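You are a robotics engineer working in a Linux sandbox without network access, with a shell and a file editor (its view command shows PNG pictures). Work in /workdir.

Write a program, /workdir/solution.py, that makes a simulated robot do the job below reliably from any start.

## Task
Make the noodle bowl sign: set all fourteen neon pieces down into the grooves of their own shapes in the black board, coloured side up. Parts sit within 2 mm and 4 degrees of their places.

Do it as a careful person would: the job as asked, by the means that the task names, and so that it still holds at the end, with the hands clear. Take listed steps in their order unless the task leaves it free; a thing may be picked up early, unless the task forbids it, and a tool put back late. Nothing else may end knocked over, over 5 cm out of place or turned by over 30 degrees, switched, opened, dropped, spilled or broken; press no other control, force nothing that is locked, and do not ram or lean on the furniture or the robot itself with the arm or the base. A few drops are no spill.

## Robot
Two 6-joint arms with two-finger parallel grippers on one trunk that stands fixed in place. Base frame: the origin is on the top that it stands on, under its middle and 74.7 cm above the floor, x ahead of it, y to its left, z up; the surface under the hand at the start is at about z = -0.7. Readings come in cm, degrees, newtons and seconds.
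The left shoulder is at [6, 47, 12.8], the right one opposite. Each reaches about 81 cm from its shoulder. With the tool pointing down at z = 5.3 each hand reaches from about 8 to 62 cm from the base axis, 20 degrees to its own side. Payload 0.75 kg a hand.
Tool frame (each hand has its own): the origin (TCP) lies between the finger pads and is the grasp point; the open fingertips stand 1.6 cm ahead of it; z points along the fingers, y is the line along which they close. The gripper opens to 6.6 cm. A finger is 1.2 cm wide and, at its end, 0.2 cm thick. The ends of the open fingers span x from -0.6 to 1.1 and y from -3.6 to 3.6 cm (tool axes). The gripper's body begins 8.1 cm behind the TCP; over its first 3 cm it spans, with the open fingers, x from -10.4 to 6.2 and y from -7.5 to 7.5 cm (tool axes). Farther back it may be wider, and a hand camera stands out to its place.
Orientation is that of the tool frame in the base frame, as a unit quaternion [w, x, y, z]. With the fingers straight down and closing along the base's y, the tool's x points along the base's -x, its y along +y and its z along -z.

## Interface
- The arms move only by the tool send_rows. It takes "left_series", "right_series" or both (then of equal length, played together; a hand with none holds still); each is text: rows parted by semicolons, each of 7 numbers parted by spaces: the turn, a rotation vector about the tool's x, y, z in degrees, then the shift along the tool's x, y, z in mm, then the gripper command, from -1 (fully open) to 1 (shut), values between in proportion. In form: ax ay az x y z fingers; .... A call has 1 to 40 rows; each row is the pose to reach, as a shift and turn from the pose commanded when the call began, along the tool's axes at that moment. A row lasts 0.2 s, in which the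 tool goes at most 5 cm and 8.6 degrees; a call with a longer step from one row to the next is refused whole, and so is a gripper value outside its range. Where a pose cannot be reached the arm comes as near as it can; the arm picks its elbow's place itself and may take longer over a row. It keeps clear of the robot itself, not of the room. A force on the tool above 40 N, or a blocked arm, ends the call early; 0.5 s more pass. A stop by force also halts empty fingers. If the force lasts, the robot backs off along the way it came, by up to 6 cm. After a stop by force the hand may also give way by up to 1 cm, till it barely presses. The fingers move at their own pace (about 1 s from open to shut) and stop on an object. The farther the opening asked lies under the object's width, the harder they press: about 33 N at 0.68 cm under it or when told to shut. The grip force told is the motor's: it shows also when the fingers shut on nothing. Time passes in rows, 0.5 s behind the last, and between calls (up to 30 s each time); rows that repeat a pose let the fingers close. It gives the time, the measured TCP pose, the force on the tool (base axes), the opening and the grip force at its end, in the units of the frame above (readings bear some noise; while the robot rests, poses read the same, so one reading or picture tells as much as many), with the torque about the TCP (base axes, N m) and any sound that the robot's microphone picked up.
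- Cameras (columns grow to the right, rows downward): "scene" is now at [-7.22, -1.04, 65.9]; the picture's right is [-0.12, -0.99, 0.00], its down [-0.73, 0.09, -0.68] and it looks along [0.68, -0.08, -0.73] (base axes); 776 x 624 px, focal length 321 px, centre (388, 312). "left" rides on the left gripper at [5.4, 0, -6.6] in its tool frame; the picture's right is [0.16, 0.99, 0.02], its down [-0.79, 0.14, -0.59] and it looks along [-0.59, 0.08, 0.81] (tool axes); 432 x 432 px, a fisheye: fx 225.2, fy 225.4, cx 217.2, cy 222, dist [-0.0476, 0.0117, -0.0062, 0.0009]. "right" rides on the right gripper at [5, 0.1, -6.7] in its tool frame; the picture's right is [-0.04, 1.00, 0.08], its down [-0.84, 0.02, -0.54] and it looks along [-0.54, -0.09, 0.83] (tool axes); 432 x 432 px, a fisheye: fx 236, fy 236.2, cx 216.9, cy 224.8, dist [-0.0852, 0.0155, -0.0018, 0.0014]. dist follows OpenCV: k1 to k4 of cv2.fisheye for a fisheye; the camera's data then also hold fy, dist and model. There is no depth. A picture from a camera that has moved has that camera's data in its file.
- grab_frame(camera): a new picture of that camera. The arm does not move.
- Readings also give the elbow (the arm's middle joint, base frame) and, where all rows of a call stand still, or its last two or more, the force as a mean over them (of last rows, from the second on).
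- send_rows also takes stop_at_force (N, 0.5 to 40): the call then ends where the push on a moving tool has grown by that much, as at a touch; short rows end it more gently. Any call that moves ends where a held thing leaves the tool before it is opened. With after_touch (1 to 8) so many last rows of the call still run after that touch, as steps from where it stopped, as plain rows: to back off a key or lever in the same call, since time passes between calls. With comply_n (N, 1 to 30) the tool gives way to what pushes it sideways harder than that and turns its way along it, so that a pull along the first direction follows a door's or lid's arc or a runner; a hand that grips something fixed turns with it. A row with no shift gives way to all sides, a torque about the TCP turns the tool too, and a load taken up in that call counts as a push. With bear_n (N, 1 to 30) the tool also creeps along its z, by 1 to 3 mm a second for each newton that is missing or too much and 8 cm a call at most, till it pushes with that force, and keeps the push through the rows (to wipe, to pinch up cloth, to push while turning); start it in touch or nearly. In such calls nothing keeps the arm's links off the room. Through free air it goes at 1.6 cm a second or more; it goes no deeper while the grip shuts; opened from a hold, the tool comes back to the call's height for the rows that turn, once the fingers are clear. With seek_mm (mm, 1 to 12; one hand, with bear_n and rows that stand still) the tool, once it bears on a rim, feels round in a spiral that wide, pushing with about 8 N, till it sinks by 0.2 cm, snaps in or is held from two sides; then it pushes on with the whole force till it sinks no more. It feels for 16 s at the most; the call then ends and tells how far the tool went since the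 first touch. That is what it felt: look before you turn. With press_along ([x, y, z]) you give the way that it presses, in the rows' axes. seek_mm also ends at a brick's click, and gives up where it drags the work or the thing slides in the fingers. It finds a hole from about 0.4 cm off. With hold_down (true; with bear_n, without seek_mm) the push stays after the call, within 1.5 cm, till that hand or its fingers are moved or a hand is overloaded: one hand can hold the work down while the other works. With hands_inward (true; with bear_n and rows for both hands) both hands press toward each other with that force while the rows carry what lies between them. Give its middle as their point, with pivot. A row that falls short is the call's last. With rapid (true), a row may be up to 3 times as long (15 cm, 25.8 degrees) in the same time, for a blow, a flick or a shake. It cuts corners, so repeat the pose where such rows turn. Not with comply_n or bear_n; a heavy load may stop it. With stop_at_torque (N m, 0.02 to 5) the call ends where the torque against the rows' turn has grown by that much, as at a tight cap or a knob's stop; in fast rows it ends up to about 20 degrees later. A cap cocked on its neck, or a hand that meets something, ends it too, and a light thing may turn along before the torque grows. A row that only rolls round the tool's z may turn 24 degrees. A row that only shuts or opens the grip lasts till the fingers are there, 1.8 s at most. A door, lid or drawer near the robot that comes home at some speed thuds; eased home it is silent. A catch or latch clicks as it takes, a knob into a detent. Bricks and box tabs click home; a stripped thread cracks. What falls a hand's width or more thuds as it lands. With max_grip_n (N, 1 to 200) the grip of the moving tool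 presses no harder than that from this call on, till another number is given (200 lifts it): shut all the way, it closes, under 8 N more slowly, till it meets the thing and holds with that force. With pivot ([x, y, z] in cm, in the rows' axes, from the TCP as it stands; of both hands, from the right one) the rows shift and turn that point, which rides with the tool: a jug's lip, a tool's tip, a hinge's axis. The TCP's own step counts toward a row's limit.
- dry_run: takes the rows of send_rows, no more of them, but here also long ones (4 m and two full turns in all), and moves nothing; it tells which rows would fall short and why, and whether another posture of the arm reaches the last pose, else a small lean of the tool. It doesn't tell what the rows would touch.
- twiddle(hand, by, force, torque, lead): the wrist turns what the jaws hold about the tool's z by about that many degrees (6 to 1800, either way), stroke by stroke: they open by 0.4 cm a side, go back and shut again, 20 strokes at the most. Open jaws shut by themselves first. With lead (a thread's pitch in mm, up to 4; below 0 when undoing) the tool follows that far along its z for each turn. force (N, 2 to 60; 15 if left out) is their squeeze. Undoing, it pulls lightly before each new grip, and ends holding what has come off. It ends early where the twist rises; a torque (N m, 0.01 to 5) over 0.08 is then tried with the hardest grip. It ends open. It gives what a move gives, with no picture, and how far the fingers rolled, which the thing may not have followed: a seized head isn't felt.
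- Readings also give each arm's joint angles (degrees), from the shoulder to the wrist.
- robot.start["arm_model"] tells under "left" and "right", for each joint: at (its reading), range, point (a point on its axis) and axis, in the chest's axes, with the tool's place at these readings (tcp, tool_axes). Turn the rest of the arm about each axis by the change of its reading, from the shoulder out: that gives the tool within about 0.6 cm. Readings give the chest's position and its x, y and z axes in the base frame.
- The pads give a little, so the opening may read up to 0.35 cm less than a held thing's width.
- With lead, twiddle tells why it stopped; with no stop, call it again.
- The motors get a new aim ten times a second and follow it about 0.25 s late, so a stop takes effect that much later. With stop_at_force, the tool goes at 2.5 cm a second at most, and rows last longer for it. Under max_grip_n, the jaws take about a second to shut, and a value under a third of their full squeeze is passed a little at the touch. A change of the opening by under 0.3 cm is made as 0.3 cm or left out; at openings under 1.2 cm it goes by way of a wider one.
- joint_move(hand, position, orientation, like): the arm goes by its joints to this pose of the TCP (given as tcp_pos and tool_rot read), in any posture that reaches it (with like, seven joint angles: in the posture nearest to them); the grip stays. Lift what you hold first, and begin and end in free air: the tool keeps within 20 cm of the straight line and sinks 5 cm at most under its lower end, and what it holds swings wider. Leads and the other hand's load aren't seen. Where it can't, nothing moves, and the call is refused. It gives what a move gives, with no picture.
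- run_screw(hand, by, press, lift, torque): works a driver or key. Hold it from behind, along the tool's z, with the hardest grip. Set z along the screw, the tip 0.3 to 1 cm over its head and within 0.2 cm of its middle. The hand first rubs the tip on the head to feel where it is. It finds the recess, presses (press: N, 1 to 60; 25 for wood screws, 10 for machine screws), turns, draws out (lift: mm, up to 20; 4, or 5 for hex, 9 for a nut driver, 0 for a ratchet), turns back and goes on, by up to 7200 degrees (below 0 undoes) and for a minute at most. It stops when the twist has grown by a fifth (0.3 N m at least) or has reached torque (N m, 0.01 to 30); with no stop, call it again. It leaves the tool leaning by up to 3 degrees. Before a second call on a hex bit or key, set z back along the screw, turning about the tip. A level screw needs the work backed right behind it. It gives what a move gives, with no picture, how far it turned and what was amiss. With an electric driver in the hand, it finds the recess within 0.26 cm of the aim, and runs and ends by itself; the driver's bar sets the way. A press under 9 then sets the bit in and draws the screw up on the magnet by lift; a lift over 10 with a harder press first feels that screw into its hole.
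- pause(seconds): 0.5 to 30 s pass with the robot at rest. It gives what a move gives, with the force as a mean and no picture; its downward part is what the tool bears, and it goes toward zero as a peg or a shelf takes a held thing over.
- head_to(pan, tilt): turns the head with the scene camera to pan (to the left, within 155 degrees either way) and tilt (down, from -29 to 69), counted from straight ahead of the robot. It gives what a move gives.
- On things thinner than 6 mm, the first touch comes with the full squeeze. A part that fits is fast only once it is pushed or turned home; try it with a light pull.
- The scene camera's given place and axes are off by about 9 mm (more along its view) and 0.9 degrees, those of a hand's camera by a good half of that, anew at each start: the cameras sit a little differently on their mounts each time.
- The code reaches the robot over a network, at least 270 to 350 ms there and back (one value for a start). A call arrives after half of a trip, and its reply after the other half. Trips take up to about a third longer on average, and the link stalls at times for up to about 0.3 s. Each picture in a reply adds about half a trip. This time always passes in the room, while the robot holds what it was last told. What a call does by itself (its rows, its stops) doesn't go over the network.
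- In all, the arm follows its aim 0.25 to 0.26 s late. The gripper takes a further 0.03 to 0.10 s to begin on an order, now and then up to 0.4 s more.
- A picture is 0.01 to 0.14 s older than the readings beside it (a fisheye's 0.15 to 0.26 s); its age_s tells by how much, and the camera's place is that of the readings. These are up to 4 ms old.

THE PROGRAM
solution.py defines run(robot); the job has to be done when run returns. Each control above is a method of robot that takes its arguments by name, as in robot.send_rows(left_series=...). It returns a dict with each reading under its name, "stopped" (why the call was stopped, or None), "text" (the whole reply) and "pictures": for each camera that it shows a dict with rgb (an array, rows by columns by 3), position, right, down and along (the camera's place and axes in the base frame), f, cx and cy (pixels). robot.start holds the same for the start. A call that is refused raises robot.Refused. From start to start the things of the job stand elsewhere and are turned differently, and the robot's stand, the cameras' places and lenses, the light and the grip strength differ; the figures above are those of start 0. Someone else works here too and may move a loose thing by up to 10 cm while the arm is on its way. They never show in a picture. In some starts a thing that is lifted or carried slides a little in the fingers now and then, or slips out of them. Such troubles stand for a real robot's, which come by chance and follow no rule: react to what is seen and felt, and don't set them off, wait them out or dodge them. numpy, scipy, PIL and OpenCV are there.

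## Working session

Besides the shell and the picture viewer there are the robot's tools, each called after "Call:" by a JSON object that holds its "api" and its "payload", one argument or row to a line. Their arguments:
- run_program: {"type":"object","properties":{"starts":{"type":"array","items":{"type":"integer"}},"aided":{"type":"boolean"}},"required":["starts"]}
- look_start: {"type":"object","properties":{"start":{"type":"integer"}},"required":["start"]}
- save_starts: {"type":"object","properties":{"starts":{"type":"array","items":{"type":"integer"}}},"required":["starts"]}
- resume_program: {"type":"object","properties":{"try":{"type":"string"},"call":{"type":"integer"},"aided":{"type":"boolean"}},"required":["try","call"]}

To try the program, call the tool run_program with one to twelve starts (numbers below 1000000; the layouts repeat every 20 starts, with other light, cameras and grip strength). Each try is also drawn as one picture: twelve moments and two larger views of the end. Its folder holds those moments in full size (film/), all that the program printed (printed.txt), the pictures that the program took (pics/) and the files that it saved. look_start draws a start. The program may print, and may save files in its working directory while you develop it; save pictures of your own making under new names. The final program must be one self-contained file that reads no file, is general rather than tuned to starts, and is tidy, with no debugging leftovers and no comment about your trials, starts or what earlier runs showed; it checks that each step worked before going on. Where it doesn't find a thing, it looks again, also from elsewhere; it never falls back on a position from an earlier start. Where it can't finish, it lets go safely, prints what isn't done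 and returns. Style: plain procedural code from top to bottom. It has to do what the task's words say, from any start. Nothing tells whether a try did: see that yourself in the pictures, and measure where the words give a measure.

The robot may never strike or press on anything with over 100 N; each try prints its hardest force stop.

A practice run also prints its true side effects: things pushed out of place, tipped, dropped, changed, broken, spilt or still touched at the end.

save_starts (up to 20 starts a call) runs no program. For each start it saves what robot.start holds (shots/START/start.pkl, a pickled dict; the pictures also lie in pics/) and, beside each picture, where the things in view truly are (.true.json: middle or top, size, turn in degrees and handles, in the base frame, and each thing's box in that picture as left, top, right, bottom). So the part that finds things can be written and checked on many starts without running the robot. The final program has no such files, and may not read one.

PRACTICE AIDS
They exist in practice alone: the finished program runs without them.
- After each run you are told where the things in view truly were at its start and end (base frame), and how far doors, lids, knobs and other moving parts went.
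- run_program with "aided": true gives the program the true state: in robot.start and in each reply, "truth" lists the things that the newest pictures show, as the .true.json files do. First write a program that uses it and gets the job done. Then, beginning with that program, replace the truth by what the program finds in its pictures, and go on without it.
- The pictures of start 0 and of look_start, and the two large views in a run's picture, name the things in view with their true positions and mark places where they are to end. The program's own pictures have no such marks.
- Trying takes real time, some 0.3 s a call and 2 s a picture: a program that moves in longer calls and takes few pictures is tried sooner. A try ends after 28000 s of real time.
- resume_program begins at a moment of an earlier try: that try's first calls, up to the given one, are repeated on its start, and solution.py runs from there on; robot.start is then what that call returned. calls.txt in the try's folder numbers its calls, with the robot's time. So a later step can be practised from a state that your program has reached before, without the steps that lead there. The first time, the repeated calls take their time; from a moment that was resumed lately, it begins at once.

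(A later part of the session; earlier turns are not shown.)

```bash
cd /workdir && ls && wc -l src/*.py && cat mk.sh && cat src/a_geometry.py src/b_vision.py
```

```text
__pycache__
an1.py
an2.py
an3.py
an4.py
an5.py
an6.py
an_col.py
an_j.py
an_keep.py
an_map.py
an_prof.py
an_slide.py
avg.py
ba.pkl
ba.py
calls.py
dev.py
devtail.py
drops.py
ed.py
ends.py
ev.py
exp_head.py
lib0.py
lint.py
mk.sh
mkpairs.py
mkresume.py
mkset.py
moved.py
pairs
pics
poses.pkl
runs
sets
shots
show.py
solution.py
src
src_v1
src_v2
src_v3
src_v4
start0
t_any.py
t_board.py
t_cal.py
t_col.py
t_conf.py
t_end.py
t_end2.py
t_find.py
t_held.py
t_lie.py
t_lie2.py
t_lie3.py
t_pair.py
t_pair2.py
t_pair3.py
t_pc.py
t_plan.py
t_refind.py
t_search.py
t_var.py
t_wave.py
t_wedge.py
t_white.py
tr.py
v
views0.pkl
x_drop.py
x_map.py
x_resume.py
x_stand.py
x_tmp.py
  268 src/a_geometry.py
  218 src/b_vision.py
  162 src/c_pieces.py
  302 src/d_arm.py
  192 src/e_plan.py
  253 src/f_look.py
  244 src/g_job.py
 1639 total
#!/bin/bash
cd /workdir
if [ "$1" = final ]; then cat src/*.py | grep -v '#dev$' > solution.py; else cat src/*.py devtail.py $1 > solution.py; fi
python3 -m py_compile solution.py && wc -l solution.py
"""Set the fourteen neon pieces of the noodle bowl sign into their grooves.

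Lengths are in cm and angles in radians. Unless told otherwise, poses are 4x4 matrices in the board's frame:
its origin is the middle of the board's top and z points up. The grooves serve as the pattern on which the
arms and cameras are calibrated, so that every later reading and picture can be given in that frame.
"""
from itertools import product

import cv2
import numpy as np
from scipy.optimize import least_squares
from scipy.spatial import Delaunay, cKDTree
from scipy.spatial.transform import Rotation

DEG = np.pi / 180
inv = np.linalg.inv
norm = np.linalg.norm

# ---------------------------------------------------------------- the sign's design, at scale 1

BOARD_HALF = np.array([19.0, 16.0])
BOARD_THICKNESS = 1.2
GROOVE_DEPTH = 0.6
GROOVE_PLAY = 0.06
HALF_WIDTH = 0.6
PIECE_HEIGHT = 1.92
CORE_HEIGHT = 1.35
TRAY_FLOOR = 0.4
# The coloured part of a piece's cross-section, as (across, up); a pale strip lies below it.
PROFILE = np.array([(0.6, 0.52), (0.6, 1.41), (0.53, 1.63), (0.3, 1.85), (0.0, 1.92),
                    (-0.3, 1.85), (-0.53, 1.63), (-0.6, 1.41), (-0.6, 0.52)])


def oval(a, b, degrees, middle=(0, 0)):
    return [(middle[0] + a * np.cos(d * DEG), middle[1] + b * np.sin(d * DEG)) for d in degrees]


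def bar(length):
    return [[(-length / 2, 0), (length / 2, 0)]]


# kind: (colour, whether a half turn leaves it the same, centre lines)
KINDS = {
    "bowl arc": ("red", False, [oval(9.2, 7.5, np.linspace(184, 356, 9), (0, 5))]),
    "rim bar": ("red", True, bar(20)),
    "foot bar": ("red", True, bar(7.5)),
    "long bar": ("green", True, bar(27)),
    "chopstick": ("yellow", True, bar(12.5)),
    "zigzag": ("blue", False, [[(-4.4, 0.5), (-2.2, -0.5), (0, 0.5), (2.2, -0.5), (4.4, 0.5)]]),
    "steam wave": ("white", True, [[(0, -3.4), (-0.693, -2.267), (-0.693, -1.133),
                                    (0.693, 1.133), (0.693, 2.267), (0, 3.4)]]),
    "letter P": ("pink", False, [[(-1.5, -4.3), (-1.5, 2.9)],
                                 [(-1.5, 2.3)] + oval(1.7, 1.7, (90, 45, 0, -45, -90), (1, 0.6)) + [(-1.5, -1.1)]]),
    "letter H": ("pink", True, [[(-2, -3.6), (-2, 3.6)], [(2, -3.6), (2, 3.6)], [(-2, 0), (2, 0)]]),
    "letter O": ("pink", False, [oval(2.2, 2.9, range(0, 361, 36)), [(1.9, 1.6), (3.4, 2.1), (3.8, 3.6)]]),
    "accent hook": ("orange", False, [[(-1.4, 0.4), (-0.3, 1.0), (0.7, 0.4), (0.6, -0.6), (-0.3, -1.5)]]),
}
# Narrow pieces can fall on their side: (turn in degrees that lays that side along x, height of the middle then).
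SIDES = {"rim bar": (0, 0.6), "foot bar": (0, 0.6), "long bar": (0, 0.6), "chopstick": (0, 0.6),
         "zigzag": (0, 1.16), "steam wave": (101, 1.09)}
# A bar that topples in a groove stays wedged there, rolled by so many degrees.
WEDGED = 55
# (kind, x, y, turn in degrees) of each groove
GROOVES = [
    ("bowl arc", -7, -8.1, 0), ("rim bar", -7, -0.6, 0), ("foot bar", -7, -13.8, 0), ("long bar", 8, 0, 90),
    ("chopstick", -1.6, 8.6, 68), ("chopstick", 1.8, 7.8, 63), ("zigzag", -7, -5, 0),
    ("steam wave", -15.5, 7.5, 0), ("steam wave", -11.5, 9.8, 0), ("steam wave", -7.5, 7.5, 0),
    ("letter P", 13.5, 11.5, 0), ("letter H", 13.9, 1.8, 0), ("letter O", 13.7, -11.2, 0),
    ("accent hook", 13.6, -4.8, 0),
]

# ---------------------------------------------------------------- poses


def pose(rotation=None, position=(0, 0, 0)):
    result = np.eye(4)
    if rotation is not None:
        result[:3, :3] = rotation
    result[:3, 3] = position
    return result


def spin(axis, angle):
    """Rotation matrices about the x (0), y (1) or z (2) axis, for one angle or an array of them."""
    angle = np.asarray(angle, float)
    i, j = (axis + 1) % 3, (axis + 2) % 3
    result = np.zeros(angle.shape + (3, 3))
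    result[..., axis, axis] = 1
    result[..., i, i] = result[..., j, j] = np.cos(angle)
    result[..., j, i] = np.sin(angle)
    result[..., i, j] = -np.sin(angle)
    return result


def flat(x, y, z, yaw=0.0):
    return pose(spin(2, yaw), (x, y, z))


def yaw_of(where):
    return np.arctan2(where[1, 0], where[0, 0])


def lean_of(where):
    return np.arccos(np.clip(where[2, 2], -1, 1))


def raised(where, height):
    return flat(0, 0, height) @ where


def swung(where, pivot, turn):
    """A pose turned about a point by a rotation vector."""
    return from_six([*pivot, *turn]) @ inv(pose(position=pivot)) @ where


def from_six(six):
    return pose(Rotation.from_rotvec(six[3:]).as_matrix(), six[:3])


def to_six(where):
    return np.concatenate([where[..., :3, 3], Rotation.from_matrix(where[..., :3, :3]).as_rotvec()], -1)


def apply(where, points):
    return np.asarray(points, float) @ where[:3, :3].T + where[:3, 3]


def nearest_turn(angle, near):
    """The angle, changed by whole turns so as to lie within half a turn of another."""
    return (angle - near + np.pi) % (2 * np.pi) - np.pi + near


def unit(vectors):
    return vectors / (norm(vectors, axis=-1, keepdims=True) + 1e-12)


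def at_height(points, z):
    points = np.asarray(points, float)
    return np.concatenate([points[..., :2], np.broadcast_to(z, points.shape[:-1])[..., None]], -1)

# ---------------------------------------------------------------- models of the pieces and the board


def mitre(line):
    """A centre line's nodes, its segments' directions, the sideways offset per unit width at each node,
    and whether it is a closed ring."""
    nodes = at_height(line, 0)
    closed = norm(nodes[0] - nodes[-1]) < 1e-6
    along = unit(np.diff(nodes, axis=0))
    left = np.cross([0, 0, 1], along)
    before = np.vstack([left[-1 if closed else 0], left])
    after = np.vstack([left, left[0 if closed else -1]])
    return nodes, along, (before + after) / (1 + (before * after).sum(1))[:, None], closed


def spread(a, b, step, margin=0.0):
    """Points about a step apart between a and b, keeping a margin from both."""
    length = norm(b - a)
    margin = min(margin, length / 2)
    count = max(1, round((length - 2 * margin) / step))
    return a + np.outer(margin + (np.arange(count) + 0.5) / count * (length - 2 * margin), (b - a) / length)


def split_blocks(rings):
    """Short convex blocks that fill the space between successive cross-sections."""
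    blocks = []
    for a, b in zip(rings, rings[1:]):
        cuts = np.linspace(a, b, 2 + int(norm(b[0] - a[0]) / 1.5))
        blocks += [np.vstack(pair) for pair in zip(cuts, cuts[1:])]
    return blocks


def sample_tube(line, profile):
    """Samples of a profile swept along a centre line: edges (point, direction, both faces' normals), blocks,
    spine and the outline of the sole."""
    edges, spine, sole = [], [], []
    slope, count = np.roll(profile, -1, axis=0) - profile, len(profile)
    nodes, along, offset, closed = mitre(line)
    rings = at_height(nodes[:, None] + offset[:, None] * profile[None, :, :1], profile[:, 1])
    faces = unit(at_height(np.cross([0, 0, 1], along)[:, None] * slope[None, :, 1:], -slope[:, 0]))
    bands = [faces[-1] if closed else np.tile(-along[0], (count, 1)), *faces, np.tile(along[-1], (count, 1))]
    for k in range(count):
        for i in range(len(along)):
            edges += [(point, along[i], faces[i, k - 1], faces[i, k])
                      for point in spread(rings[i, k], rings[i + 1, k], 0.22, 0.04)]
        for i in range(len(nodes) - closed):
            a, b = rings[i, k], rings[i, (k + 1) % count]
            edges += [(point, unit(b - a), bands[i][k], bands[i + 1][k]) for point in spread(a, b, 0.14, 0.03)]
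    for i in range(len(along)):
        spine += list(spread(nodes[i], nodes[i + 1], 0.25))
        corners = at_height([rings[i, 0], rings[i + 1, 0], rings[i + 1, -1], rings[i, -1]], 0)
        for a, b in zip(corners, np.roll(corners, -1, axis=0)):
            sole += [a, *spread(a, b, 0.3)]
    return edges, split_blocks(rings), spine, sole


def build_shape(kind, scale, roll=0):
    """The model of a piece that stands upright, or has rolled to its right by so many degrees."""
    colour, half_turn, lines = KINDS[kind]
    profile, posture, side = PROFILE * scale, np.eye(4), np.sign(roll)
    if colour == "white":
        profile[[0, -1], 1] = 0
    elif side:
        # The strip hides the underside of the coloured part.
        profile[[0, -1], 1] = GROOVE_DEPTH * scale
        profile = profile[:-2] if side > 0 else profile[2:]
    if side:
        turn, height = SIDES[kind]
        posture = pose(spin(0, roll * DEG), (0, 0, height * scale)) @ flat(0, 0, -CORE_HEIGHT * scale, turn * DEG)
    tubes = [sample_tube(np.multiply(line, scale), profile) for line in lines]
    edges, blocks, spine, sole = (np.concatenate(part) for part in zip(*tubes))
    edges = np.hstack([apply(posture, edges[:, :1]), edges[:, 1:] @ posture[:3, :3].T])
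    core = apply(posture, at_height(spine, CORE_HEIGHT * scale))
    if side:
        sole = at_height(apply(posture, np.vstack([sole, at_height(sole, PIECE_HEIGHT * scale)])), 0)
    # Lower edges lie in shade and count for less; on a white piece in its groove they do not show at all.
    upper = edges[:, 0, 2] > core[cKDTree(core).query(edges[:, 0])[1], 2] - 0.15
    trust = np.where(upper, 1, 0 if colour == "white" and not side else 0.4)
    return {"kind": kind, "colour": colour, "scale": scale, "roll": roll, "side": side,
            "half_turn": half_turn and not side, "straight": bool(side) or sum(map(len, lines)) == 2,
            "edges": edges[trust > 0], "trust": trust[trust > 0], "blocks": apply(posture, blocks),
            "core": core, "spine": at_height(core, 0), "sole": sole,
            "strip": core + np.multiply((0, side * (CORE_HEIGHT - 0.22), HALF_WIDTH), scale),
            "radius": norm(sole, axis=1).max(), "span": np.ptp(core, axis=0)[:2]}


def within(quads, points):
    """Which points lie in any of these anticlockwise quadrilaterals."""
    result = np.zeros(len(points), bool)
    for quad in quads:
        side = np.roll(quad, -1, axis=0) - quad
        to = points[:, None, :2] - quad[:, :2]
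        result |= (side[:, 0] * to[..., 1] - side[:, 1] * to[..., 0] >= -1e-9).all(1)
    return result


def build_board(scale):
    """Samples (point, direction) of the grooves' walls and the board's rim, each with its dark side to the right."""
    quads, edges, owners = [], [], []
    for index, (kind, x, y, turn) in enumerate(GROOVES):
        for line in KINDS[kind][2]:
            nodes, along, offset, closed = mitre(apply(flat(x, y, 0, turn * DEG), at_height(line, 0)))
            if not closed:
                nodes[0] -= GROOVE_PLAY * along[0]
                nodes[-1] += GROOVE_PLAY * along[-1]
            left, right = (nodes + side * (HALF_WIDTH + GROOVE_PLAY) * offset for side in (1, -1))
            for i in range(len(along)):
                quads.append([right[i], right[i + 1], left[i + 1], left[i]])
                for a, b in zip(quads[-1], np.roll(quads[-1], -1, axis=0)):
                    edges += [(point, unit(b - a)) for point in spread(a, b, 0.3, 0.1)]
        owners += [index] * (len(edges) - len(owners))
    corners = at_height(BOARD_HALF * [(-1, 1), (1, 1), (1, -1), (-1, -1)], 0)
    for a, b in zip(corners, np.roll(corners, -1, axis=0)):
        edges += [(point, unit(b - a)) for point in spread(a, b, 0.8, 0.5)]
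    owners += [-1] * (len(edges) - len(owners))
    quads, edges = np.array(quads), np.array(edges)
    beyond = edges[:, 0] + 0.05 * np.cross(edges[:, 1], [0, 0, 1])
    real = ~within(quads, beyond + 0.12 * edges[:, 1]) & ~within(quads, beyond - 0.12 * edges[:, 1])
    blocks = [block for quad in quads for block in split_blocks([quad[[0, 3]], quad[[1, 2]]])]
    return {"scale": scale, "quads": quads * scale, "blocks": np.array(blocks) * scale,
            "points": edges[real, 0] * scale, "along": edges[real, 1], "owner": np.array(owners)[real]}


def seat_of(index, scale):
    """The pose of a piece that lies in this groove."""
    _, x, y, turn = GROOVES[index]
    return flat(x * scale, y * scale, -GROOVE_DEPTH * scale, turn * DEG)

# ---------------------------------------------------------------- pictures


def make_view(picture):
    """A picture made ready for measuring; "told" is the camera's pose as the robot gives it."""
    axes = np.array([picture["right"], picture["down"], picture["along"]], float).T
    told = pose(Rotation.from_matrix(axes).as_matrix(), picture["position"])
    rgb = cv2.GaussianBlur(np.asarray(picture["rgb"], np.float32), (0, 0), 0.7)
    free = np.zeros(rgb.shape[:2], np.uint8)
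    free[3:-3, 3:-3] = 1
    if picture.get("dist") is not None:
        rows, columns = np.indices(free.shape)
        free[np.hypot(columns - picture["cx"], rows - picture["cy"]) > 0.512 * len(free)] = 0
    return {"rgb": rgb, "grey": rgb.mean(2), "free": free, "told": told, "pose": told, "dist": picture.get("dist"),
            "focal": np.array([picture["f"], picture.get("fy", picture["f"])]),
            "centre": np.array([picture["cx"], picture["cy"]]), "maps": {}}


def project(view, points):
    """Pixels of points given in the camera's own frame."""
    across, depth = points[..., :2], points[..., 2:]
    if view["dist"] is None:
        return view["centre"] + view["focal"] * across / np.maximum(depth, 1.0)
    radius = norm(across, axis=-1, keepdims=True) + 1e-9
    angle = np.arctan2(radius, depth)
    square = np.minimum(angle, 1.3) ** 2
    k1, k2, k3, k4 = view["dist"]
    bent = angle * (1 + square * (k1 + square * (k2 + square * (k3 + square * k4))))
    return view["centre"] + view["focal"] * across / radius * bent


def pixels_of(view, points):
    return project(view, apply(inv(view["pose"]), points))


def sample(image, pixels, how=cv2.INTER_LINEAR):
    """The image's values at an array of pixels; zero outside the image."""
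    grid = np.asarray(pixels, np.float32)
    if grid.size == 0:
        return np.zeros(grid.shape[:-1] + image.shape[2:], image.dtype)
    values = cv2.remap(image, grid.reshape(len(grid), -1, 2), None, how)
    return values.reshape(grid.shape[:-1] + image.shape[2:])


def is_set(mask, pixels):
    return sample(mask, pixels, cv2.INTER_NEAREST) > 0


def fill_hulls(size, groups):
    mask = np.zeros(size, np.uint8)
    for group in np.round(np.clip(groups, -5000, 5000) * 8).astype(np.int32):
        cv2.fillConvexPoly(mask, cv2.convexHull(group), 1, shift=3)
    return mask


def grow(mask, pixels):
    return cv2.dilate(mask, cv2.getStructuringElement(cv2.MORPH_ELLIPSE, (2 * pixels + 1, 2 * pixels + 1)))


def silhouette(view, blocks, where):
    return fill_hulls(view["free"].shape, pixels_of(view, apply(where, blocks)))


def without(view, things, margin=3):
    """The same view with these (blocks, pose) pairs blanked out."""
    hidden = np.zeros_like(view["free"])
    for blocks, where in things:
        hidden |= silhouette(view, blocks, where)
    return dict(view, free=view["free"] & (1 - grow(hidden, margin)))


def plan_pixels(view, low, high, z, step):
    """The pixel of each cell of a level grid; x runs along its columns and y along its rows."""
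    grid = np.stack(np.meshgrid(np.arange(low[0], high[0], step), np.arange(low[1], high[1], step)), -1)
    return pixels_of(view, at_height(grid, z))

# ---------------------------------------------------------------- fitting outlines to pictures


def project_edges(view, where, points, along, outward):
    """Pixels and outward picture normals of edge samples, and how far they move along those normals
    per cm of the samples' own movement."""
    to_camera = inv(view["pose"]) @ where
    local = apply(to_camera, points)
    pixels = project(view, local)
    slopes = np.stack([project(view, local + 0.01 * axis) - pixels for axis in to_camera[:3, :3].T], -1) / 0.01
    normals = unit(np.einsum("nij,nj->ni", slopes, along)[:, ::-1] * [1, -1])
    gain = np.einsum("ni,nij->nj", normals, slopes)
    sign = np.sign((gain * outward).sum(1))[:, None]
    return pixels, normals * sign, gain * sign


def cross_cuts(image, pixels, normals, reach):
    """The image along each normal in half-pixel steps, to 2.5 pixels beyond the reach."""
    steps = np.arange(-reach - 2.5, reach + 2.6, 0.5)
    return sample(image, pixels[:, None] + normals[:, None] * steps[:, None], cv2.INTER_CUBIC)


def locate_steps(slope, merit, reach, least):
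    """Offset of the most telling peak of the slope in each cut; NaN where none reaches the least merit."""
    steps = np.arange(-reach, reach + 0.1, 0.5)
    before, here, after = slope[:, :-2], slope[:, 1:-1], slope[:, 2:]
    merit = merit[:, 1:-1] * ((here >= before) & (here >= after))
    best = np.arange(len(slope)), (merit * (1 - 0.6 * (steps / reach) ** 2)).argmax(1)
    bend = np.minimum(before[best] - 2 * here[best] + after[best], -1e-6)
    return np.where(merit[best] > least, steps[best[1]] + 0.25 * (before[best] - after[best]) / bend, np.nan)


def fit_pose(start, measure, sigma, reaches, pivot=(0, 0, 0)):
    """Move a model from its start pose till its edges lie on those that measure(pose, reach) lists.

    sigma is the expected shift and turn about the pivot, in the model's own axes."""
    where, about = start, pose(position=pivot)
    prior = np.diag(1 / np.square(sigma))
    for reach in reaches:
        points, gain, offsets = (np.concatenate(part) for part in zip(*measure(where, reach)))
        seen = np.isfinite(offsets)
        rows, found = np.hstack([gain, np.cross(points - pivot, gain)])[seen], offsets[seen]
        so_far = to_six(inv(start @ about) @ where @ about)
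        step = np.zeros(6)
        for width in np.linspace(0.6, 0.2, 4) * reach:
            weights = 1 / (1 + ((found - rows @ step) / width) ** 2) ** 2 / (0.5 * reach) ** 2
            certainty = (rows.T * weights) @ rows
            step = np.linalg.solve(certainty + prior, rows.T @ (weights * found) - prior @ so_far)
        where = where @ about @ from_six(step) @ inv(about)
    hits = int((abs(found - rows @ step) < 0.4 * reach).sum())
    return {"pose": where, "count": len(offsets), "hits": hits, "share": hits / max(len(offsets), 1),
            "doubt": np.sqrt(np.diag(inv(certainty + prior))), "moved": so_far + step,  #dev
            "certainty": certainty}

# ---------------------------------------------------------------- the board in pictures


def visible_board_edges(board, camera):
    """The borders of the pale groove floors from this camera position: a near wall's top or a far wall's foot."""
    points, along, rim = board["points"], board["along"], board["owner"] < 0
    outward = np.cross(along, [0, 0, 1])
    depth = GROOVE_DEPTH * board["scale"]
    far = ((camera - points) * outward).sum(1) < 0
    shift = (camera - points) * depth / camera[2] * np.where(far, 1, -1)[:, None]
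    seen = np.where(rim, ~far, within(board["quads"], points - 0.35 * outward + shift))
    return at_height(points, -depth * far)[seen], along[seen], outward[seen]


def measure_board(view, edges, where, reach):
    points, along, outward = edges
    pixels, normals, gain = project_edges(view, where, points, along, outward)
    usable = is_set(view["free"], pixels) & ((gain * outward).sum(1) > (2 if view["dist"] is None else 4))
    cuts = cross_cuts(view["grey"], pixels[usable], normals[usable], reach)
    drop = cuts[:, 3:-5] - cuts[:, 5:-3]
    return points[usable], gain[usable], locate_steps(drop, drop, reach, 3.5)


def fit_camera(view, board, sigma, reaches):
    """The fit of the board's edges in a view, with the camera pose that it implies."""
    edges = visible_board_edges(board, view["pose"][:3, 3])
    fit = fit_pose(np.eye(4), lambda where, reach: [measure_board(view, edges, where, reach)],
                   np.repeat(sigma, 3), reaches, view["pose"][:3, 3])
    fit["camera"] = inv(fit["pose"]) @ view["pose"]
    return fit


def match_board(view, low, high, yaws, scales, empty=True):
    """Where the groove pattern best matches the view, laid out flat at z = 0: (score, pose, scale), best first."""
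    step = 0.4
    pixels = plan_pixels(view, low, high, -0.3 if empty else 0.3, step)
    pale = np.log(sample(view["rgb"].min(2) if empty else view["grey"], pixels) + 25)
    ridges = np.minimum(cv2.morphologyEx(pale, cv2.MORPH_TOPHAT, np.ones((7, 7), np.uint8)), 0.5)
    ridges = cv2.GaussianBlur(ridges * is_set(view["free"], pixels), (0, 0), 1.0)
    quads, half, matches = build_board(1.0)["quads"], 66, []
    for scale in scales:
        for yaw in yaws:
            drawn = apply(flat(0, 0, 0, yaw), quads * scale)[..., :2] / step + half
            pattern = fill_hulls((2 * half + 1, 2 * half + 1), drawn).astype(np.float32)
            pattern -= cv2.GaussianBlur(pattern, (0, 0), 4)
            _, score, _, cell = cv2.minMaxLoc(cv2.matchTemplate(ridges, pattern / norm(pattern), cv2.TM_CCORR))
            matches.append((score, flat(*(low + (np.array(cell) + half) * step), 0, yaw), scale))
    return sorted(matches, key=lambda match: -match[0])


def settle_camera(view, board, camera):
    """The fit of a camera from a rough pose, or None if the board's edges do not bear it out."""
    wide = (5, 4, 3) if view["dist"] is None else (14, 14, 12, 10, 8, 6)
    for reaches in (wide, wide[-2:] + (3, 2, 2)):
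        fit = fit_camera(dict(view, pose=camera), board, (3, 8 * DEG), reaches)
        camera = fit["camera"]
    return fit if fit["hits"] > 150 and fit["share"] > 0.6 else None


def find_board(view):
    """The scene camera's fit over the board, at scale 1, or None."""
    matches = match_board(view, np.array([-5, -55]), (90, 55), np.arange(0, 360, 4) * DEG, (0.92, 1.0, 1.08))
    for _, where, scale in matches[:4]:
        camera = inv(where) @ view["told"]
        fit = settle_camera(view, build_board(1.0), pose(camera[:3, :3], camera[:3, 3] / scale))
        if fit:
            return fit
    return None


def find_hand_camera(view, board):
    """The fit of a hand camera whose pose may be many degrees off, or None."""
    fit = settle_camera(view, board, view["pose"])
    leans = sorted(((a, b) for a in (0, -5, 5) for b in (0, -5, 5)), key=norm)
    while not fit and leans:
        lean = Rotation.from_rotvec([*leans.pop(0), 0], degrees=True).as_matrix()
        camera = pose(lean @ view["pose"][:3, :3], view["pose"][:3, 3])
        matches = match_board(dict(view, pose=camera), np.array([-33, -33]), (33, 33),
                              np.arange(-10, 11, 2.5) * DEG, [board["scale"]])
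        fit = settle_camera(view, board, inv(matches[0][1]) @ camera)
    return fit


def groove_colour(view, board):
    """The colour of the grey groove floors, which gives a camera's colour cast."""
    pixels = pixels_of(view, at_height(board["blocks"].mean(1), -0.3))
    return np.median(sample(view["rgb"], pixels[is_set(view["free"], pixels)]), axis=0)
```

```bash
cd /workdir && cat src/c_pieces.py src/d_arm.py
```

```text
# ---------------------------------------------------------------- the pieces in pictures

# colour: (hue, its tolerance, least saturation)
COLOURS = {"red": (4, 19, 0.32), "orange": (25, 18, 0.32), "yellow": (55, 22, 0.28),
           "green": (135, 45, 0.2), "blue": (220, 30, 0.28), "pink": (-47, 46, 0.15)}


def ramp(values, middle, width):
    return np.clip((values - middle) / width + 0.5, 0, 1)


def balance(rgb, white):
    """Pixels freed of the camera's colour cast, so that the groove floors read 1 and burnt-out spots stay white."""
    return np.stack([np.interp(rgb[..., k], (0, min(white[k], 245), 255), (0, 1, 280 / white.min()))
                     for k in range(3)], -1).astype(np.float32)


def likeness(balanced, colour):
    """How well white-balanced pixels could be of this colour in some light, from 0 to 1."""
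    hue, saturation, value = cv2.split(cv2.cvtColor(np.maximum(balanced, 1e-3), cv2.COLOR_RGB2HSV))
    if colour == "white":
        return ramp(saturation, 0.25, -0.1) * ramp(value, 0.4, 0.2)
    middle, tolerance, palest = COLOURS[colour]
    return (ramp(abs((hue - middle + 180) % 360 - 180), tolerance, -8) * ramp(saturation, palest, 0.12)
            * ramp(value, 0.18, 0.1))


def purity(balanced, colour):
    """What sets a piece off from its surroundings, whatever the light: its depth of colour, or its whiteness."""
    if colour == "white":
        return 0.5 * np.log(np.maximum(balanced.min(-1), 0) + 0.1)
    tint = balanced @ np.cos((COLOURS[colour][0] - np.array([0, 120, 240], np.float32)) * DEG)
    return tint / (balanced.max(-1) + 0.2)


def measure_piece(view, shape, where, reach):
    points, along, face, other = shape["edges"].transpose(1, 0, 2)
    sight = (inv(where) @ view["pose"])[:3, 3] - points
    outline = (sight * face).sum(1) * (sight * other).sum(1) < 0
    pixels, normals, gain = project_edges(view, where, points[outline], along[outline], (face + other)[outline])
    usable = is_set(view["free"], pixels) & ~is_set(silhouette(view, shape["blocks"], where), pixels + 2.5 * normals)
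    if not usable.any():
        return np.zeros((0, 3)), np.zeros((0, 3)), np.zeros(0)
    cuts = cross_cuts(view["rgb"], pixels[usable], normals[usable], reach)
    balanced = balance(cuts, view["white"])
    pure, like = purity(balanced, shape["colour"]), likeness(balanced, shape["colour"])
    change = (cuts[:, 3:-5] - cuts[:, 5:-3]) / view["white"]
    if shape["colour"] == "white":
        slope = change[..., 2]
    else:
        slope, pure = change.std(2), pure * (0.6 + 0.4 * like)
    merit = (pure[:, 2:-6] - pure[:, 6:-2]) * np.maximum(like[:, :-8], like[:, 2:-6])
    trust = shape["trust"][outline][usable]
    return points[outline][usable], gain[usable] * trust[:, None], locate_steps(slope, merit, reach, 0.025) * trust


def fit_piece(views, shape, start, sigma, reaches, pivot=(0, 0, 1)):
    return fit_pose(start, lambda where, reach: [measure_piece(view, shape, where, reach) for view in views],
                    sigma, reaches, pivot)


def colour_map(view, colour):
    """For every pixel, how much it looks like a narrow thing of this colour."""
    if colour not in view["maps"]:
        balanced = balance(view["rgb"], view["white"])
        size = 2 * int(1.3 * view["focal"][0] / max(view["pose"][2, 3] - 1, 6)) + 1
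        ridges = cv2.morphologyEx(purity(balanced, colour), cv2.MORPH_TOPHAT, np.ones((size, size), np.uint8))
        view["maps"][colour] = likeness(balanced, colour) * ramp(ridges, 0.14, 0.18)
    return view["maps"][colour]


def judge(view, shape, where):
    """How much of a piece at this pose is in view, and how much of that shows its colour."""
    pixels = pixels_of(view, apply(where, shape["core"]))
    seen = is_set(view["free"], pixels)
    if not seen.any():
        return 0.0, 0.0
    return seen.mean(), (sample(colour_map(view, shape["colour"]), pixels[seen]) > 0.3).mean()


def shows_strip(view, shape, where):
    """Whether the pale strip along the sole of a fallen piece is there."""
    pixels = pixels_of(view, apply(where, shape["strip"]))
    bright = balance(sample(view["rgb"], pixels), view["white"]).min(-1) > 0.75
    seen = is_set(view["free"], pixels)
    return (seen & bright & (sample(colour_map(view, "white"), pixels) > 0.3)).sum() > 0.75 * seen.sum()


def ending_of(views, shape, where):
    """For a coloured bar: 1 if it is seen to stop at both ends, -1 if it runs on past one, 0 if one is hidden."""
    if not shape["straight"] or shape["colour"] == "white":
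        return 1
    ends = shape["core"][[0, -1], None]
    beyond = apply(where, ends + np.sign(ends) * np.outer(np.arange(0.5, 2.6, 0.25), (1, 0, 0)))
    stops = runs = np.zeros(2, bool)
    for view in views:
        pixels = pixels_of(view, beyond)
        outside = ~is_set(grow(silhouette(view, shape["blocks"], where), 2), pixels)
        telling = outside & (outside.cumsum(1) <= 3) & is_set(view["free"], pixels)
        coloured = sample(colour_map(view, shape["colour"]), pixels) > 0.3
        there, own = (purity(balance(sample(view["rgb"], spots), view["white"]), shape["colour"])
                      for spots in (pixels, pixels_of(view, apply(where, shape["core"]))))
        stops = stops | (telling & ~coloured).any(1)
        runs = runs | ((telling & coloured & (there > 0.8 * np.median(own))).sum(1) == 3)
    return np.where(stops, 1, -1 * runs).min()


def on_board(points, scale, margin=0.0):
    return (abs(np.asarray(points)[..., :2]) < BOARD_HALF * scale - margin).all(-1)


def level_at(points, scale):
    """The height at which loose pieces rest: the board's top or a tray's floor."""
    return np.where(on_board(points, scale), 0, TRAY_FLOOR - BOARD_THICKNESS * scale)


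def match_piece(view, shape):
    """Likely resting poses of a piece below the camera, best first."""
    step, scale, (x, y, height) = 0.3, shape["scale"], view["pose"][:3, 3]
    half = int(shape["radius"] / step) + 5
    ticks = np.arange(-1.1 * height, 1.1 * height, step)
    grid = np.stack(np.meshgrid(x + ticks, y + ticks), -1)
    pixels = pixels_of(view, at_height(grid, level_at(grid, scale) + shape["core"][:, 2].mean()))
    like = sample(colour_map(view, shape["colour"]), pixels)
    evidence = ((like - 0.3) * is_set(view["free"], pixels)).astype(np.float32)
    evidence = cv2.copyMakeBorder(evidence, half, half, half, half, cv2.BORDER_CONSTANT)
    full_turn, matches = np.pi * (1 if shape["half_turn"] else 2), []
    for yaw in np.arange(0, full_turn, min(0.6 / shape["radius"], 10 * DEG)):
        drawn = apply(flat(0, 0, 0, yaw), shape["blocks"])[..., :2] / step + half
        body = fill_hulls((2 * half + 1, 2 * half + 1), drawn)
        pattern = (1.5 * body - 0.5 * grow(body, 3)).astype(np.float32) / body.sum()
        _, score, _, cell = cv2.minMaxLoc(cv2.matchTemplate(evidence, pattern.astype(np.float32), cv2.TM_CCORR))
        spot = grid[cell[1], cell[0]]
        matches.append((score, flat(*spot, level_at(spot, scale), yaw)))
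    return [where for score, where in sorted(matches, key=lambda match: -match[0])[:4] if score > 0.25]


def confirm_piece(views, shape, where):
    """The fit of a resting piece near this pose, or None if the pictures do not bear it out.

    Only a pair of views can tell its height and lean, and a narrow piece's roll does not show at all."""
    rise, leans = (0.6, np.where(shape["span"][::-1] > 1.7, 8, 0.5)) if len(views) > 1 else (0.1, np.full(2, 0.5))
    fit = fit_piece(views, shape, where, (0.6, 0.6, rise, *leans * DEG, 8 * DEG), (14, 10, 8, 6, 4, 3, 2, 2))
    fit["seen"], filled = np.mean([judge(view, shape, fit["pose"]) for view in views], axis=0)
    fit["ending"], fit["shape"] = ending_of(views, shape, fit["pose"]), shape
    striped = abs(shape["roll"]) == 90 and shape["colour"] != "white"
    fit["merit"] = fit["share"] + 0.12 * striped - 0.1 * (shape["roll"] == WEDGED)
    floor = -(GROOVE_DEPTH if on_board(where[:3, 3], shape["scale"], 1) else BOARD_THICKNESS) * shape["scale"]
    fit["filled"] = filled; LAST[:] = [fit]  #dev
    shows = fit["seen"] > 0.4 and filled > 0.75 and fit["share"] > 0.62 and fit["ending"] >= 0
    if striped and not all(shows_strip(view, shape, fit["pose"]) for view in views):
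        return None
    return fit if shows and fit["pose"][2, 3] > floor - 0.5 else None


def confirm_any(views, shapes, shape, where):
    """Like confirm_piece, but what looks straight from above may be any such of the shapes, either way round."""
    guesses = [(other, where @ flat(0, 0, 0, turn)) for other in shapes if other["straight"]
               for turn in ((0, np.pi) if other["side"] else (0,))]
    fits = [confirm_piece(views, *guess) for guess in (guesses if shape["straight"] else [(shape, where)])]
    return max(filter(None, fits), key=lambda fit: fit["merit"], default=None)

# ---------------------------------------------------------------- the arms' geometry

UPPER_ARM = np.array([5.96, 0, 30.0])
FOREARM = 30.0
HAND_LENGTH = 19.97
ELBOW_SET = np.arctan2(UPPER_ARM[0], UPPER_ARM[2])
JOINT_LOW = np.array([-120, -85, 25, -120, 15, -166]) * DEG
JOINT_HIGH = np.array([120, 66, 170, 120, 118, 166]) * DEG
WIDE_OPEN = 6.6
# How far each joint gives per N cm.
GIVE = 1 / np.array([10000, 30000, 38000, 3000, 14000, 3000])
# Expected errors of an arm's model: its base, its joints' zeros, its camera's mount, the droop of its wrist.
MODEL_SIGMA = np.array([2.0] * 3 + [3 * DEG] * 3 + [2 * DEG] * 3 + [6 * DEG] * 3
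                       + [0.5] * 3 + [1 * DEG] * 3 + [0.4 * DEG])


def shoulder_of(side):
    return np.array([6, -47 * side, 12.8])


def forward(side, joints):
    """Tool poses in the base frame for joint angles; side is -1 for the left arm and 1 for the right."""
    waist, lift, elbow, roll, bend, twist = np.moveaxis(joints, -1, 0)
    upper = spin(2, side * waist) @ spin(1, lift)
    fore = upper @ spin(1, elbow)
    result = np.tile(np.eye(4), waist.shape + (1, 1))
    result[..., :3, :3] = fore @ spin(2, side * roll) @ spin(1, bend) @ spin(2, side * twist)
    wrist = shoulder_of(side) + upper @ UPPER_ARM + FOREARM * fore[..., 2]
    result[..., :3, 3] = wrist + HAND_LENGTH * result[..., :3, 2]
    return result


def backward(side, tool):
    """Joint angles for tool poses in the base frame; beyond its reach the arm is stretched out."""
    wrist = tool[..., :3, 3] - HAND_LENGTH * tool[..., :3, 2] - shoulder_of(side)
    upper = norm(UPPER_ARM)
    crook = np.arccos(np.clip(((wrist ** 2).sum(-1) - upper ** 2 - FOREARM ** 2) / (2 * upper * FOREARM), -1, 1))
    waist = np.arctan2(wrist[..., 1], wrist[..., 0])
    slant = (np.arctan2(norm(wrist[..., :2], axis=-1), wrist[..., 2])
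             - np.arctan2(FOREARM * np.sin(crook), upper + FOREARM * np.cos(crook)))
    hand = np.swapaxes(spin(2, waist) @ spin(1, slant + crook), -1, -2) @ tool[..., :3, :3]
    return np.stack([side * waist, slant - ELBOW_SET, crook + ELBOW_SET,
                     side * np.arctan2(hand[..., 1, 2], hand[..., 0, 2]), np.arccos(np.clip(hand[..., 2, 2], -1, 1)),
                     side * np.arctan2(hand[..., 2, 1], -hand[..., 2, 0])], -1)


def tool_at(arm, joints):
    """Where the tool truly is at these joint readings."""
    true = joints + arm["model"][6:12]
    true[..., 4] += arm["model"][18] * np.sin(joints[..., [1, 2, 4]].sum(-1))
    return arm["base"] @ from_six(arm["model"][:6]) @ forward(arm["side"], true)


def joints_for(arm, tool, twist=0.0):
    """The joint readings at which the tool truly has this pose, with the wrist near the given twist."""
    joints = backward(arm["side"], inv(arm["base"] @ from_six(arm["model"][:6])) @ tool) - arm["model"][6:12]
    joints[..., 4] -= arm["model"][18] * np.sin(joints[..., [1, 2, 4]].sum(-1))
    joints[..., 5] = nearest_turn(joints[..., 5], twist)
    return joints


def tool_of(arm):
    return tool_at(arm, arm["joints"])


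def mount_of(arm):
    return from_six(arm["model"][12:18]) @ arm["mount"]


def room_of(joints):
    """How much nearer the gripper could come to the arm's own base; it gets nearer if it leans away from it."""
    tool = forward(1, joints)
    outward = tool[..., :2, 3] - shoulder_of(1)[:2]
    lean = (tool[..., :2, 2] * unit(outward)).sum(-1)
    return norm(outward, axis=-1) - 18.8 - np.maximum(7 * lean, 18 * lean)


def slack_of(joints):
    """How far the arm is from the nearest of its limits, as an angle."""
    return np.minimum(np.minimum(joints - JOINT_LOW, JOINT_HIGH - joints).min(-1), 8 * DEG * room_of(joints))


def lags_at(joints):
    """How far each joint droops from its command under the arm's weight, and how far friction lets it trail."""
    upper, fore, hand = np.sin([joints[1] + ELBOW_SET, joints[1] + joints[2], joints[1] + joints[2] + joints[4]])
    droop = [0, 0.79 * upper + 0.75 * fore + 0.22 * hand, 0.55 * fore + 0.16 * hand, 0, 0.4 * hand, 0]
    return np.array(droop) * DEG, np.array([0.22, 0.49 + 0.42 * max(upper, 0), 0.45, 0.18, 0.12, 0.4]) * DEG


def pointing_down(position, yaw, tilt=0.0):
    """A tool pose whose camera side faces the given way; a positive tilt raises the camera."""
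    return pose(spin(2, yaw) @ spin(0, np.pi) @ spin(1, tilt), position)


def finger_blocks(width):
    """The fingers as they show in pictures: convex blocks in the tool's frame."""
    sections = [(1.5, -0.15, 0.9, 0.2), (-3.0, -0.75, 2.1, 1.4), (-4.2, -1.2, 2.4, 3.3), (-8.0, -1.5, 2.6, 3.3)]
    rings = [[(x, width / 2 + y, z) for x in (back, front) for y in (0, thick)] for z, back, front, thick in sections]
    blocks = np.array([a + b for a, b in zip(rings, rings[1:])])
    return np.vstack([blocks, blocks * [1, -1, 1]])

# ---------------------------------------------------------------- moving


def told_tool(reply, hand):
    w, x, y, z = reply[hand + "_tool_rot"]
    return pose(Rotation.from_quat([x, y, z, w]).as_matrix(), reply[hand + "_tcp_pos"])


def take_readings(arm, reply):
    arm["joints"] = backward(arm["side"], told_tool(reply, arm["hand"]))
    arm["width"] = reply[arm["hand"] + "_gripper_width"]


def make_arm(robot, hand):
    tool = told_tool(robot.start, hand)
    arm = {"robot": robot, "hand": hand, "side": 1 if hand == "right" else -1, "base": np.eye(4),
           "model": np.zeros(len(MODEL_SIGMA)), "mount": inv(tool) @ make_view(robot.start["pictures"][hand])["told"],
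           "command": tool, "adrift": True, "lead": np.zeros(6), "opening": WIDE_OPEN, "parked": False,
           "sightings": [], "white": None}
    take_readings(arm, robot.start)
    return arm


def restate_command(arm):
    """Rows count from the commanded pose. After a stop that is only roughly known, so it is set anew in free air."""
    if arm["adrift"]:
        x, y, z, w = Rotation.from_matrix(arm["command"][:3, :3]).as_quat().tolist()
        try:
            take_readings(arm, arm["robot"].joint_move(
                hand=arm["hand"], position=arm["command"][:3, 3].tolist(), orientation=[w, x, y, z],
                like=np.insert(arm["joints"] / DEG, 2, 0).tolist()))
        except arm["robot"].Refused:
            return
        arm["adrift"] = False


def between(start, end, step, swing=5 * DEG):
    """Poses from start (left out) to end, at most a step and a swing apart."""
    turn = to_six(inv(start) @ end)[3:]
    count = 1 + int(max(norm(end[:3, 3] - start[:3, 3]) / step, norm(turn) / swing))
    return [pose(start[:3, :3] @ Rotation.from_rotvec(turn * share).as_matrix(),
                 start[:3, 3] + share * (end[:3, 3] - start[:3, 3])) for share in np.arange(1, count + 1) / count]


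def send(arm, commands, openings=None, **options):
    """Play these joint commands, as a rule one a row. Tells whether they ran to their end."""
    openings = np.broadcast_to(arm["opening"] if openings is None else openings, len(commands))
    rows = []
    for goal, opening in zip(forward(arm["side"], np.array(commands)), openings):
        rows += [(step, opening) for step in between(rows[-1][0] if rows else arm["command"], goal, 4.5, 8 * DEG)]
    for first in range(0, len(rows), 40):
        series = []
        for step, opening in rows[first:first + 40]:
            six = to_six(inv(arm["command"]) @ step)
            values = (*six[3:] / DEG, *six[:3] * 10, max(1 - 2 * opening / WIDE_OPEN, -1))
            series.append(" ".join(f"{value:.3f}" for value in values))
        try:
            reply = arm["robot"].send_rows(**{arm["hand"] + "_series": ";".join(series)}, **options)
        except arm["robot"].Refused:
            return False
        take_readings(arm, reply)
        arm["command"], arm["opening"] = step, opening
        if reply["stopped"] or "out of reach" in reply["text"]:
            arm["command"] = forward(arm["side"], arm["joints"] - lags_at(arm["joints"])[0])
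            arm["adrift"], arm["lead"] = True, np.zeros(6)
            return False
    return True


def set_fingers(arm, opening, squeeze=200):
    return send(arm, [backward(arm["side"], arm["command"])] * 3, opening, max_grip_n=squeeze)


def drive(arm, series, openings=None, pushes=0.0):
    """Move the arm through these joint readings, leading each joint by its droop, by most of its friction
    and by what it gives under a downward push in N."""
    commands, before = [], arm["joints"]
    for joints, push in zip(series, np.broadcast_to(pushes, len(series))):
        levers = (forward(arm["side"], joints)[2, 3] - forward(arm["side"], joints + 1e-4 * np.eye(6))[:, 2, 3]) / 1e-4
        droop, friction = lags_at(joints)
        arm["lead"] = 0.8 * friction * np.clip((joints - before) / (0.03 * DEG), -1, 1)
        commands.append(joints - droop + arm["lead"] + push * levers * GIVE)
        before = joints
    return send(arm, commands, openings)


def follow(arm, path, pushes=0.0):
    """Move the tool through these true poses, all near its present one."""
    return drive(arm, joints_for(arm, np.array(path), arm["joints"][5]), pushes=pushes)


def go_straight(arm, target, step):
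    return follow(arm, between(tool_of(arm), target, step))


def miss_of(arm, target, radius=5.0):
    """How far points within a radius of the tool are from where the target would have them."""
    six = to_six(inv(target) @ tool_of(arm))
    return max(norm(six[:3]), radius * norm(six[3:]))


def settle(arm, target, tries, tolerance=0.35):
    """Nudge the joints through their friction toward the target. Tells whether the tool has got there."""
    wanted = joints_for(arm, target, arm["joints"][5])
    droop, friction = lags_at(wanted)
    for _ in range(tries):
        if miss_of(arm, target) < 0.12:
            break
        error = wanted - arm["joints"]
        lead = np.where(error * arm["lead"] > 0, arm["lead"] + 0.8 * error, 0.8 * friction * np.sign(error))
        lead = np.clip(lead, -friction - 0.6 * DEG, friction + 0.6 * DEG)
        arm["lead"] = lead * (abs(error) * (50, 50, 35, 20, 20, 5) > 0.04)
        if not send(arm, [wanted - droop + arm["lead"]] * 2):
            return False
    return miss_of(arm, target) < tolerance


def toward_shoulder(arm, position):
    return unit(at_height(apply(arm["base"], shoulder_of(arm["side"])) - position, 0))


def reachable_joints(arm, target, twist=0.0):
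    """Joint readings inside the arm's limits for the target, moved toward or away from the shoulder if need be."""
    inward = 0.25 * toward_shoulder(arm, target[:3, 3])
    choices = np.tile(target, (200, 1, 1))
    choices[:, :3, 3] += np.outer(sorted(range(-80, 120), key=abs), inward)
    joints = joints_for(arm, choices, twist)
    return np.clip(joints[np.argmax((joints[:, 2] > JOINT_LOW[2]) & (room_of(joints) > 0))], JOINT_LOW, JOINT_HIGH)


def drive_clear(arm, series, openings=None):
    """Drive to an end in free air."""
    done = drive(arm, series, openings)
    if done:
        restate_command(arm)
    return done


def fly(arm, path):
    """Follow a path that ends in free air, as nearly as the arm can."""
    series = [arm["joints"]]
    for tool in path:
        series.append(reachable_joints(arm, tool, series[-1][5]))
    return drive_clear(arm, series[1:])


def joint_steps(arm, first, last, step):
    """Joint readings from first (left out) to last, between which the tool goes at most a step."""
    fine = tool_at(arm, np.linspace(first, last, 21))
    pace = 20 * to_six(inv(fine[:-1]) @ fine[1:])
    count = 2 + int(max(norm(pace[:, :3], axis=1).max() / step, norm(pace[:, 3:], axis=1).max() / (7 * DEG)))
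    return list(np.linspace(first, last, count)[1:])


def travel(arm, target):
    """Take the empty hand to a pose above the work, by a way that stays well over the pieces, and open it."""
    first, last = arm["joints"], reachable_joints(arm, target)
    height = min(10, 4 + 0.4 * miss_of(arm, tool_at(arm, last), 15))
    up, over = (reachable_joints(arm, raised(tool_at(arm, end), max(0, height - tool_at(arm, end)[2, 3])), end[5])
                for end in (first, last))
    rise = joint_steps(arm, first, up, 2)
    rest = joint_steps(arm, up, over, 3) + joint_steps(arm, over, last, 2) + [last]
    return drive_clear(arm, rise + rest, [arm["opening"]] * len(rise) + [WIDE_OPEN] * len(rest))

# ---------------------------------------------------------------- calibration


def hand_view(arm):
    """A new picture of this arm's camera, posed by the arm's model, with the fingers blanked out."""
    view = make_view(arm["robot"].grab_frame(camera=arm["hand"])["pictures"][arm["hand"]])
    arm["joints"] = backward(arm["side"], view["told"] @ inv(arm["mount"]))
    view.update(pose=tool_of(arm) @ mount_of(arm), joints=arm["joints"], white=arm["white"])
    return without(view, [(finger_blocks(arm["width"]), tool_of(arm))], 4 if len(arm["sightings"]) > 5 else 16)


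def note_sighting(arm, view, fit, scale):
    """Keep a camera pose that was measured on the board, at scale 1, with weights for how well it is known."""
    spread_of_fit = inv(fit["certainty"] + np.eye(6)) + np.diag(np.repeat([0.03, 0.1 * DEG], 3) ** 2)
    camera = pose(fit["camera"][:3, :3], fit["camera"][:3, 3] / scale)
    arm["sightings"].append((view["joints"], camera, np.linalg.cholesky(inv(spread_of_fit)).T))


def solve_models(arms, scale, scale_sigma):
    """Fit the arms' models to all their sightings. Returns the board's scale."""
    arms = [arm for arm in arms if arm["sightings"]]
    data = [[np.array(part) for part in zip(*arm["sightings"])] for arm in arms]

    def errors(unknowns):
        parts = []
        for arm, (joints, seen, weights), model in zip(arms, data, unknowns[1:].reshape(len(arms), -1)):
            arm["model"] = model * MODEL_SIGMA
            cameras = tool_at(arm, joints) @ mount_of(arm)
            shifts = cameras[:, :3, 3] - seen[:, :3, 3] * (scale + unknowns[0] * scale_sigma)
            turns = Rotation.from_matrix(cameras[:, :3, :3] @ seen[:, :3, :3].transpose(0, 2, 1)).as_rotvec()
            parts.append(3 * np.arcsinh(np.einsum("nij,nj->ni", weights, np.hstack([shifts, turns])).ravel() / 3))
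        return np.concatenate([unknowns, *parts])

    best = least_squares(errors, np.concatenate([[0], *(arm["model"] / MODEL_SIGMA for arm in arms)]), method="lm").x
    errors(best)
    return scale + best[0] * scale_sigma
```

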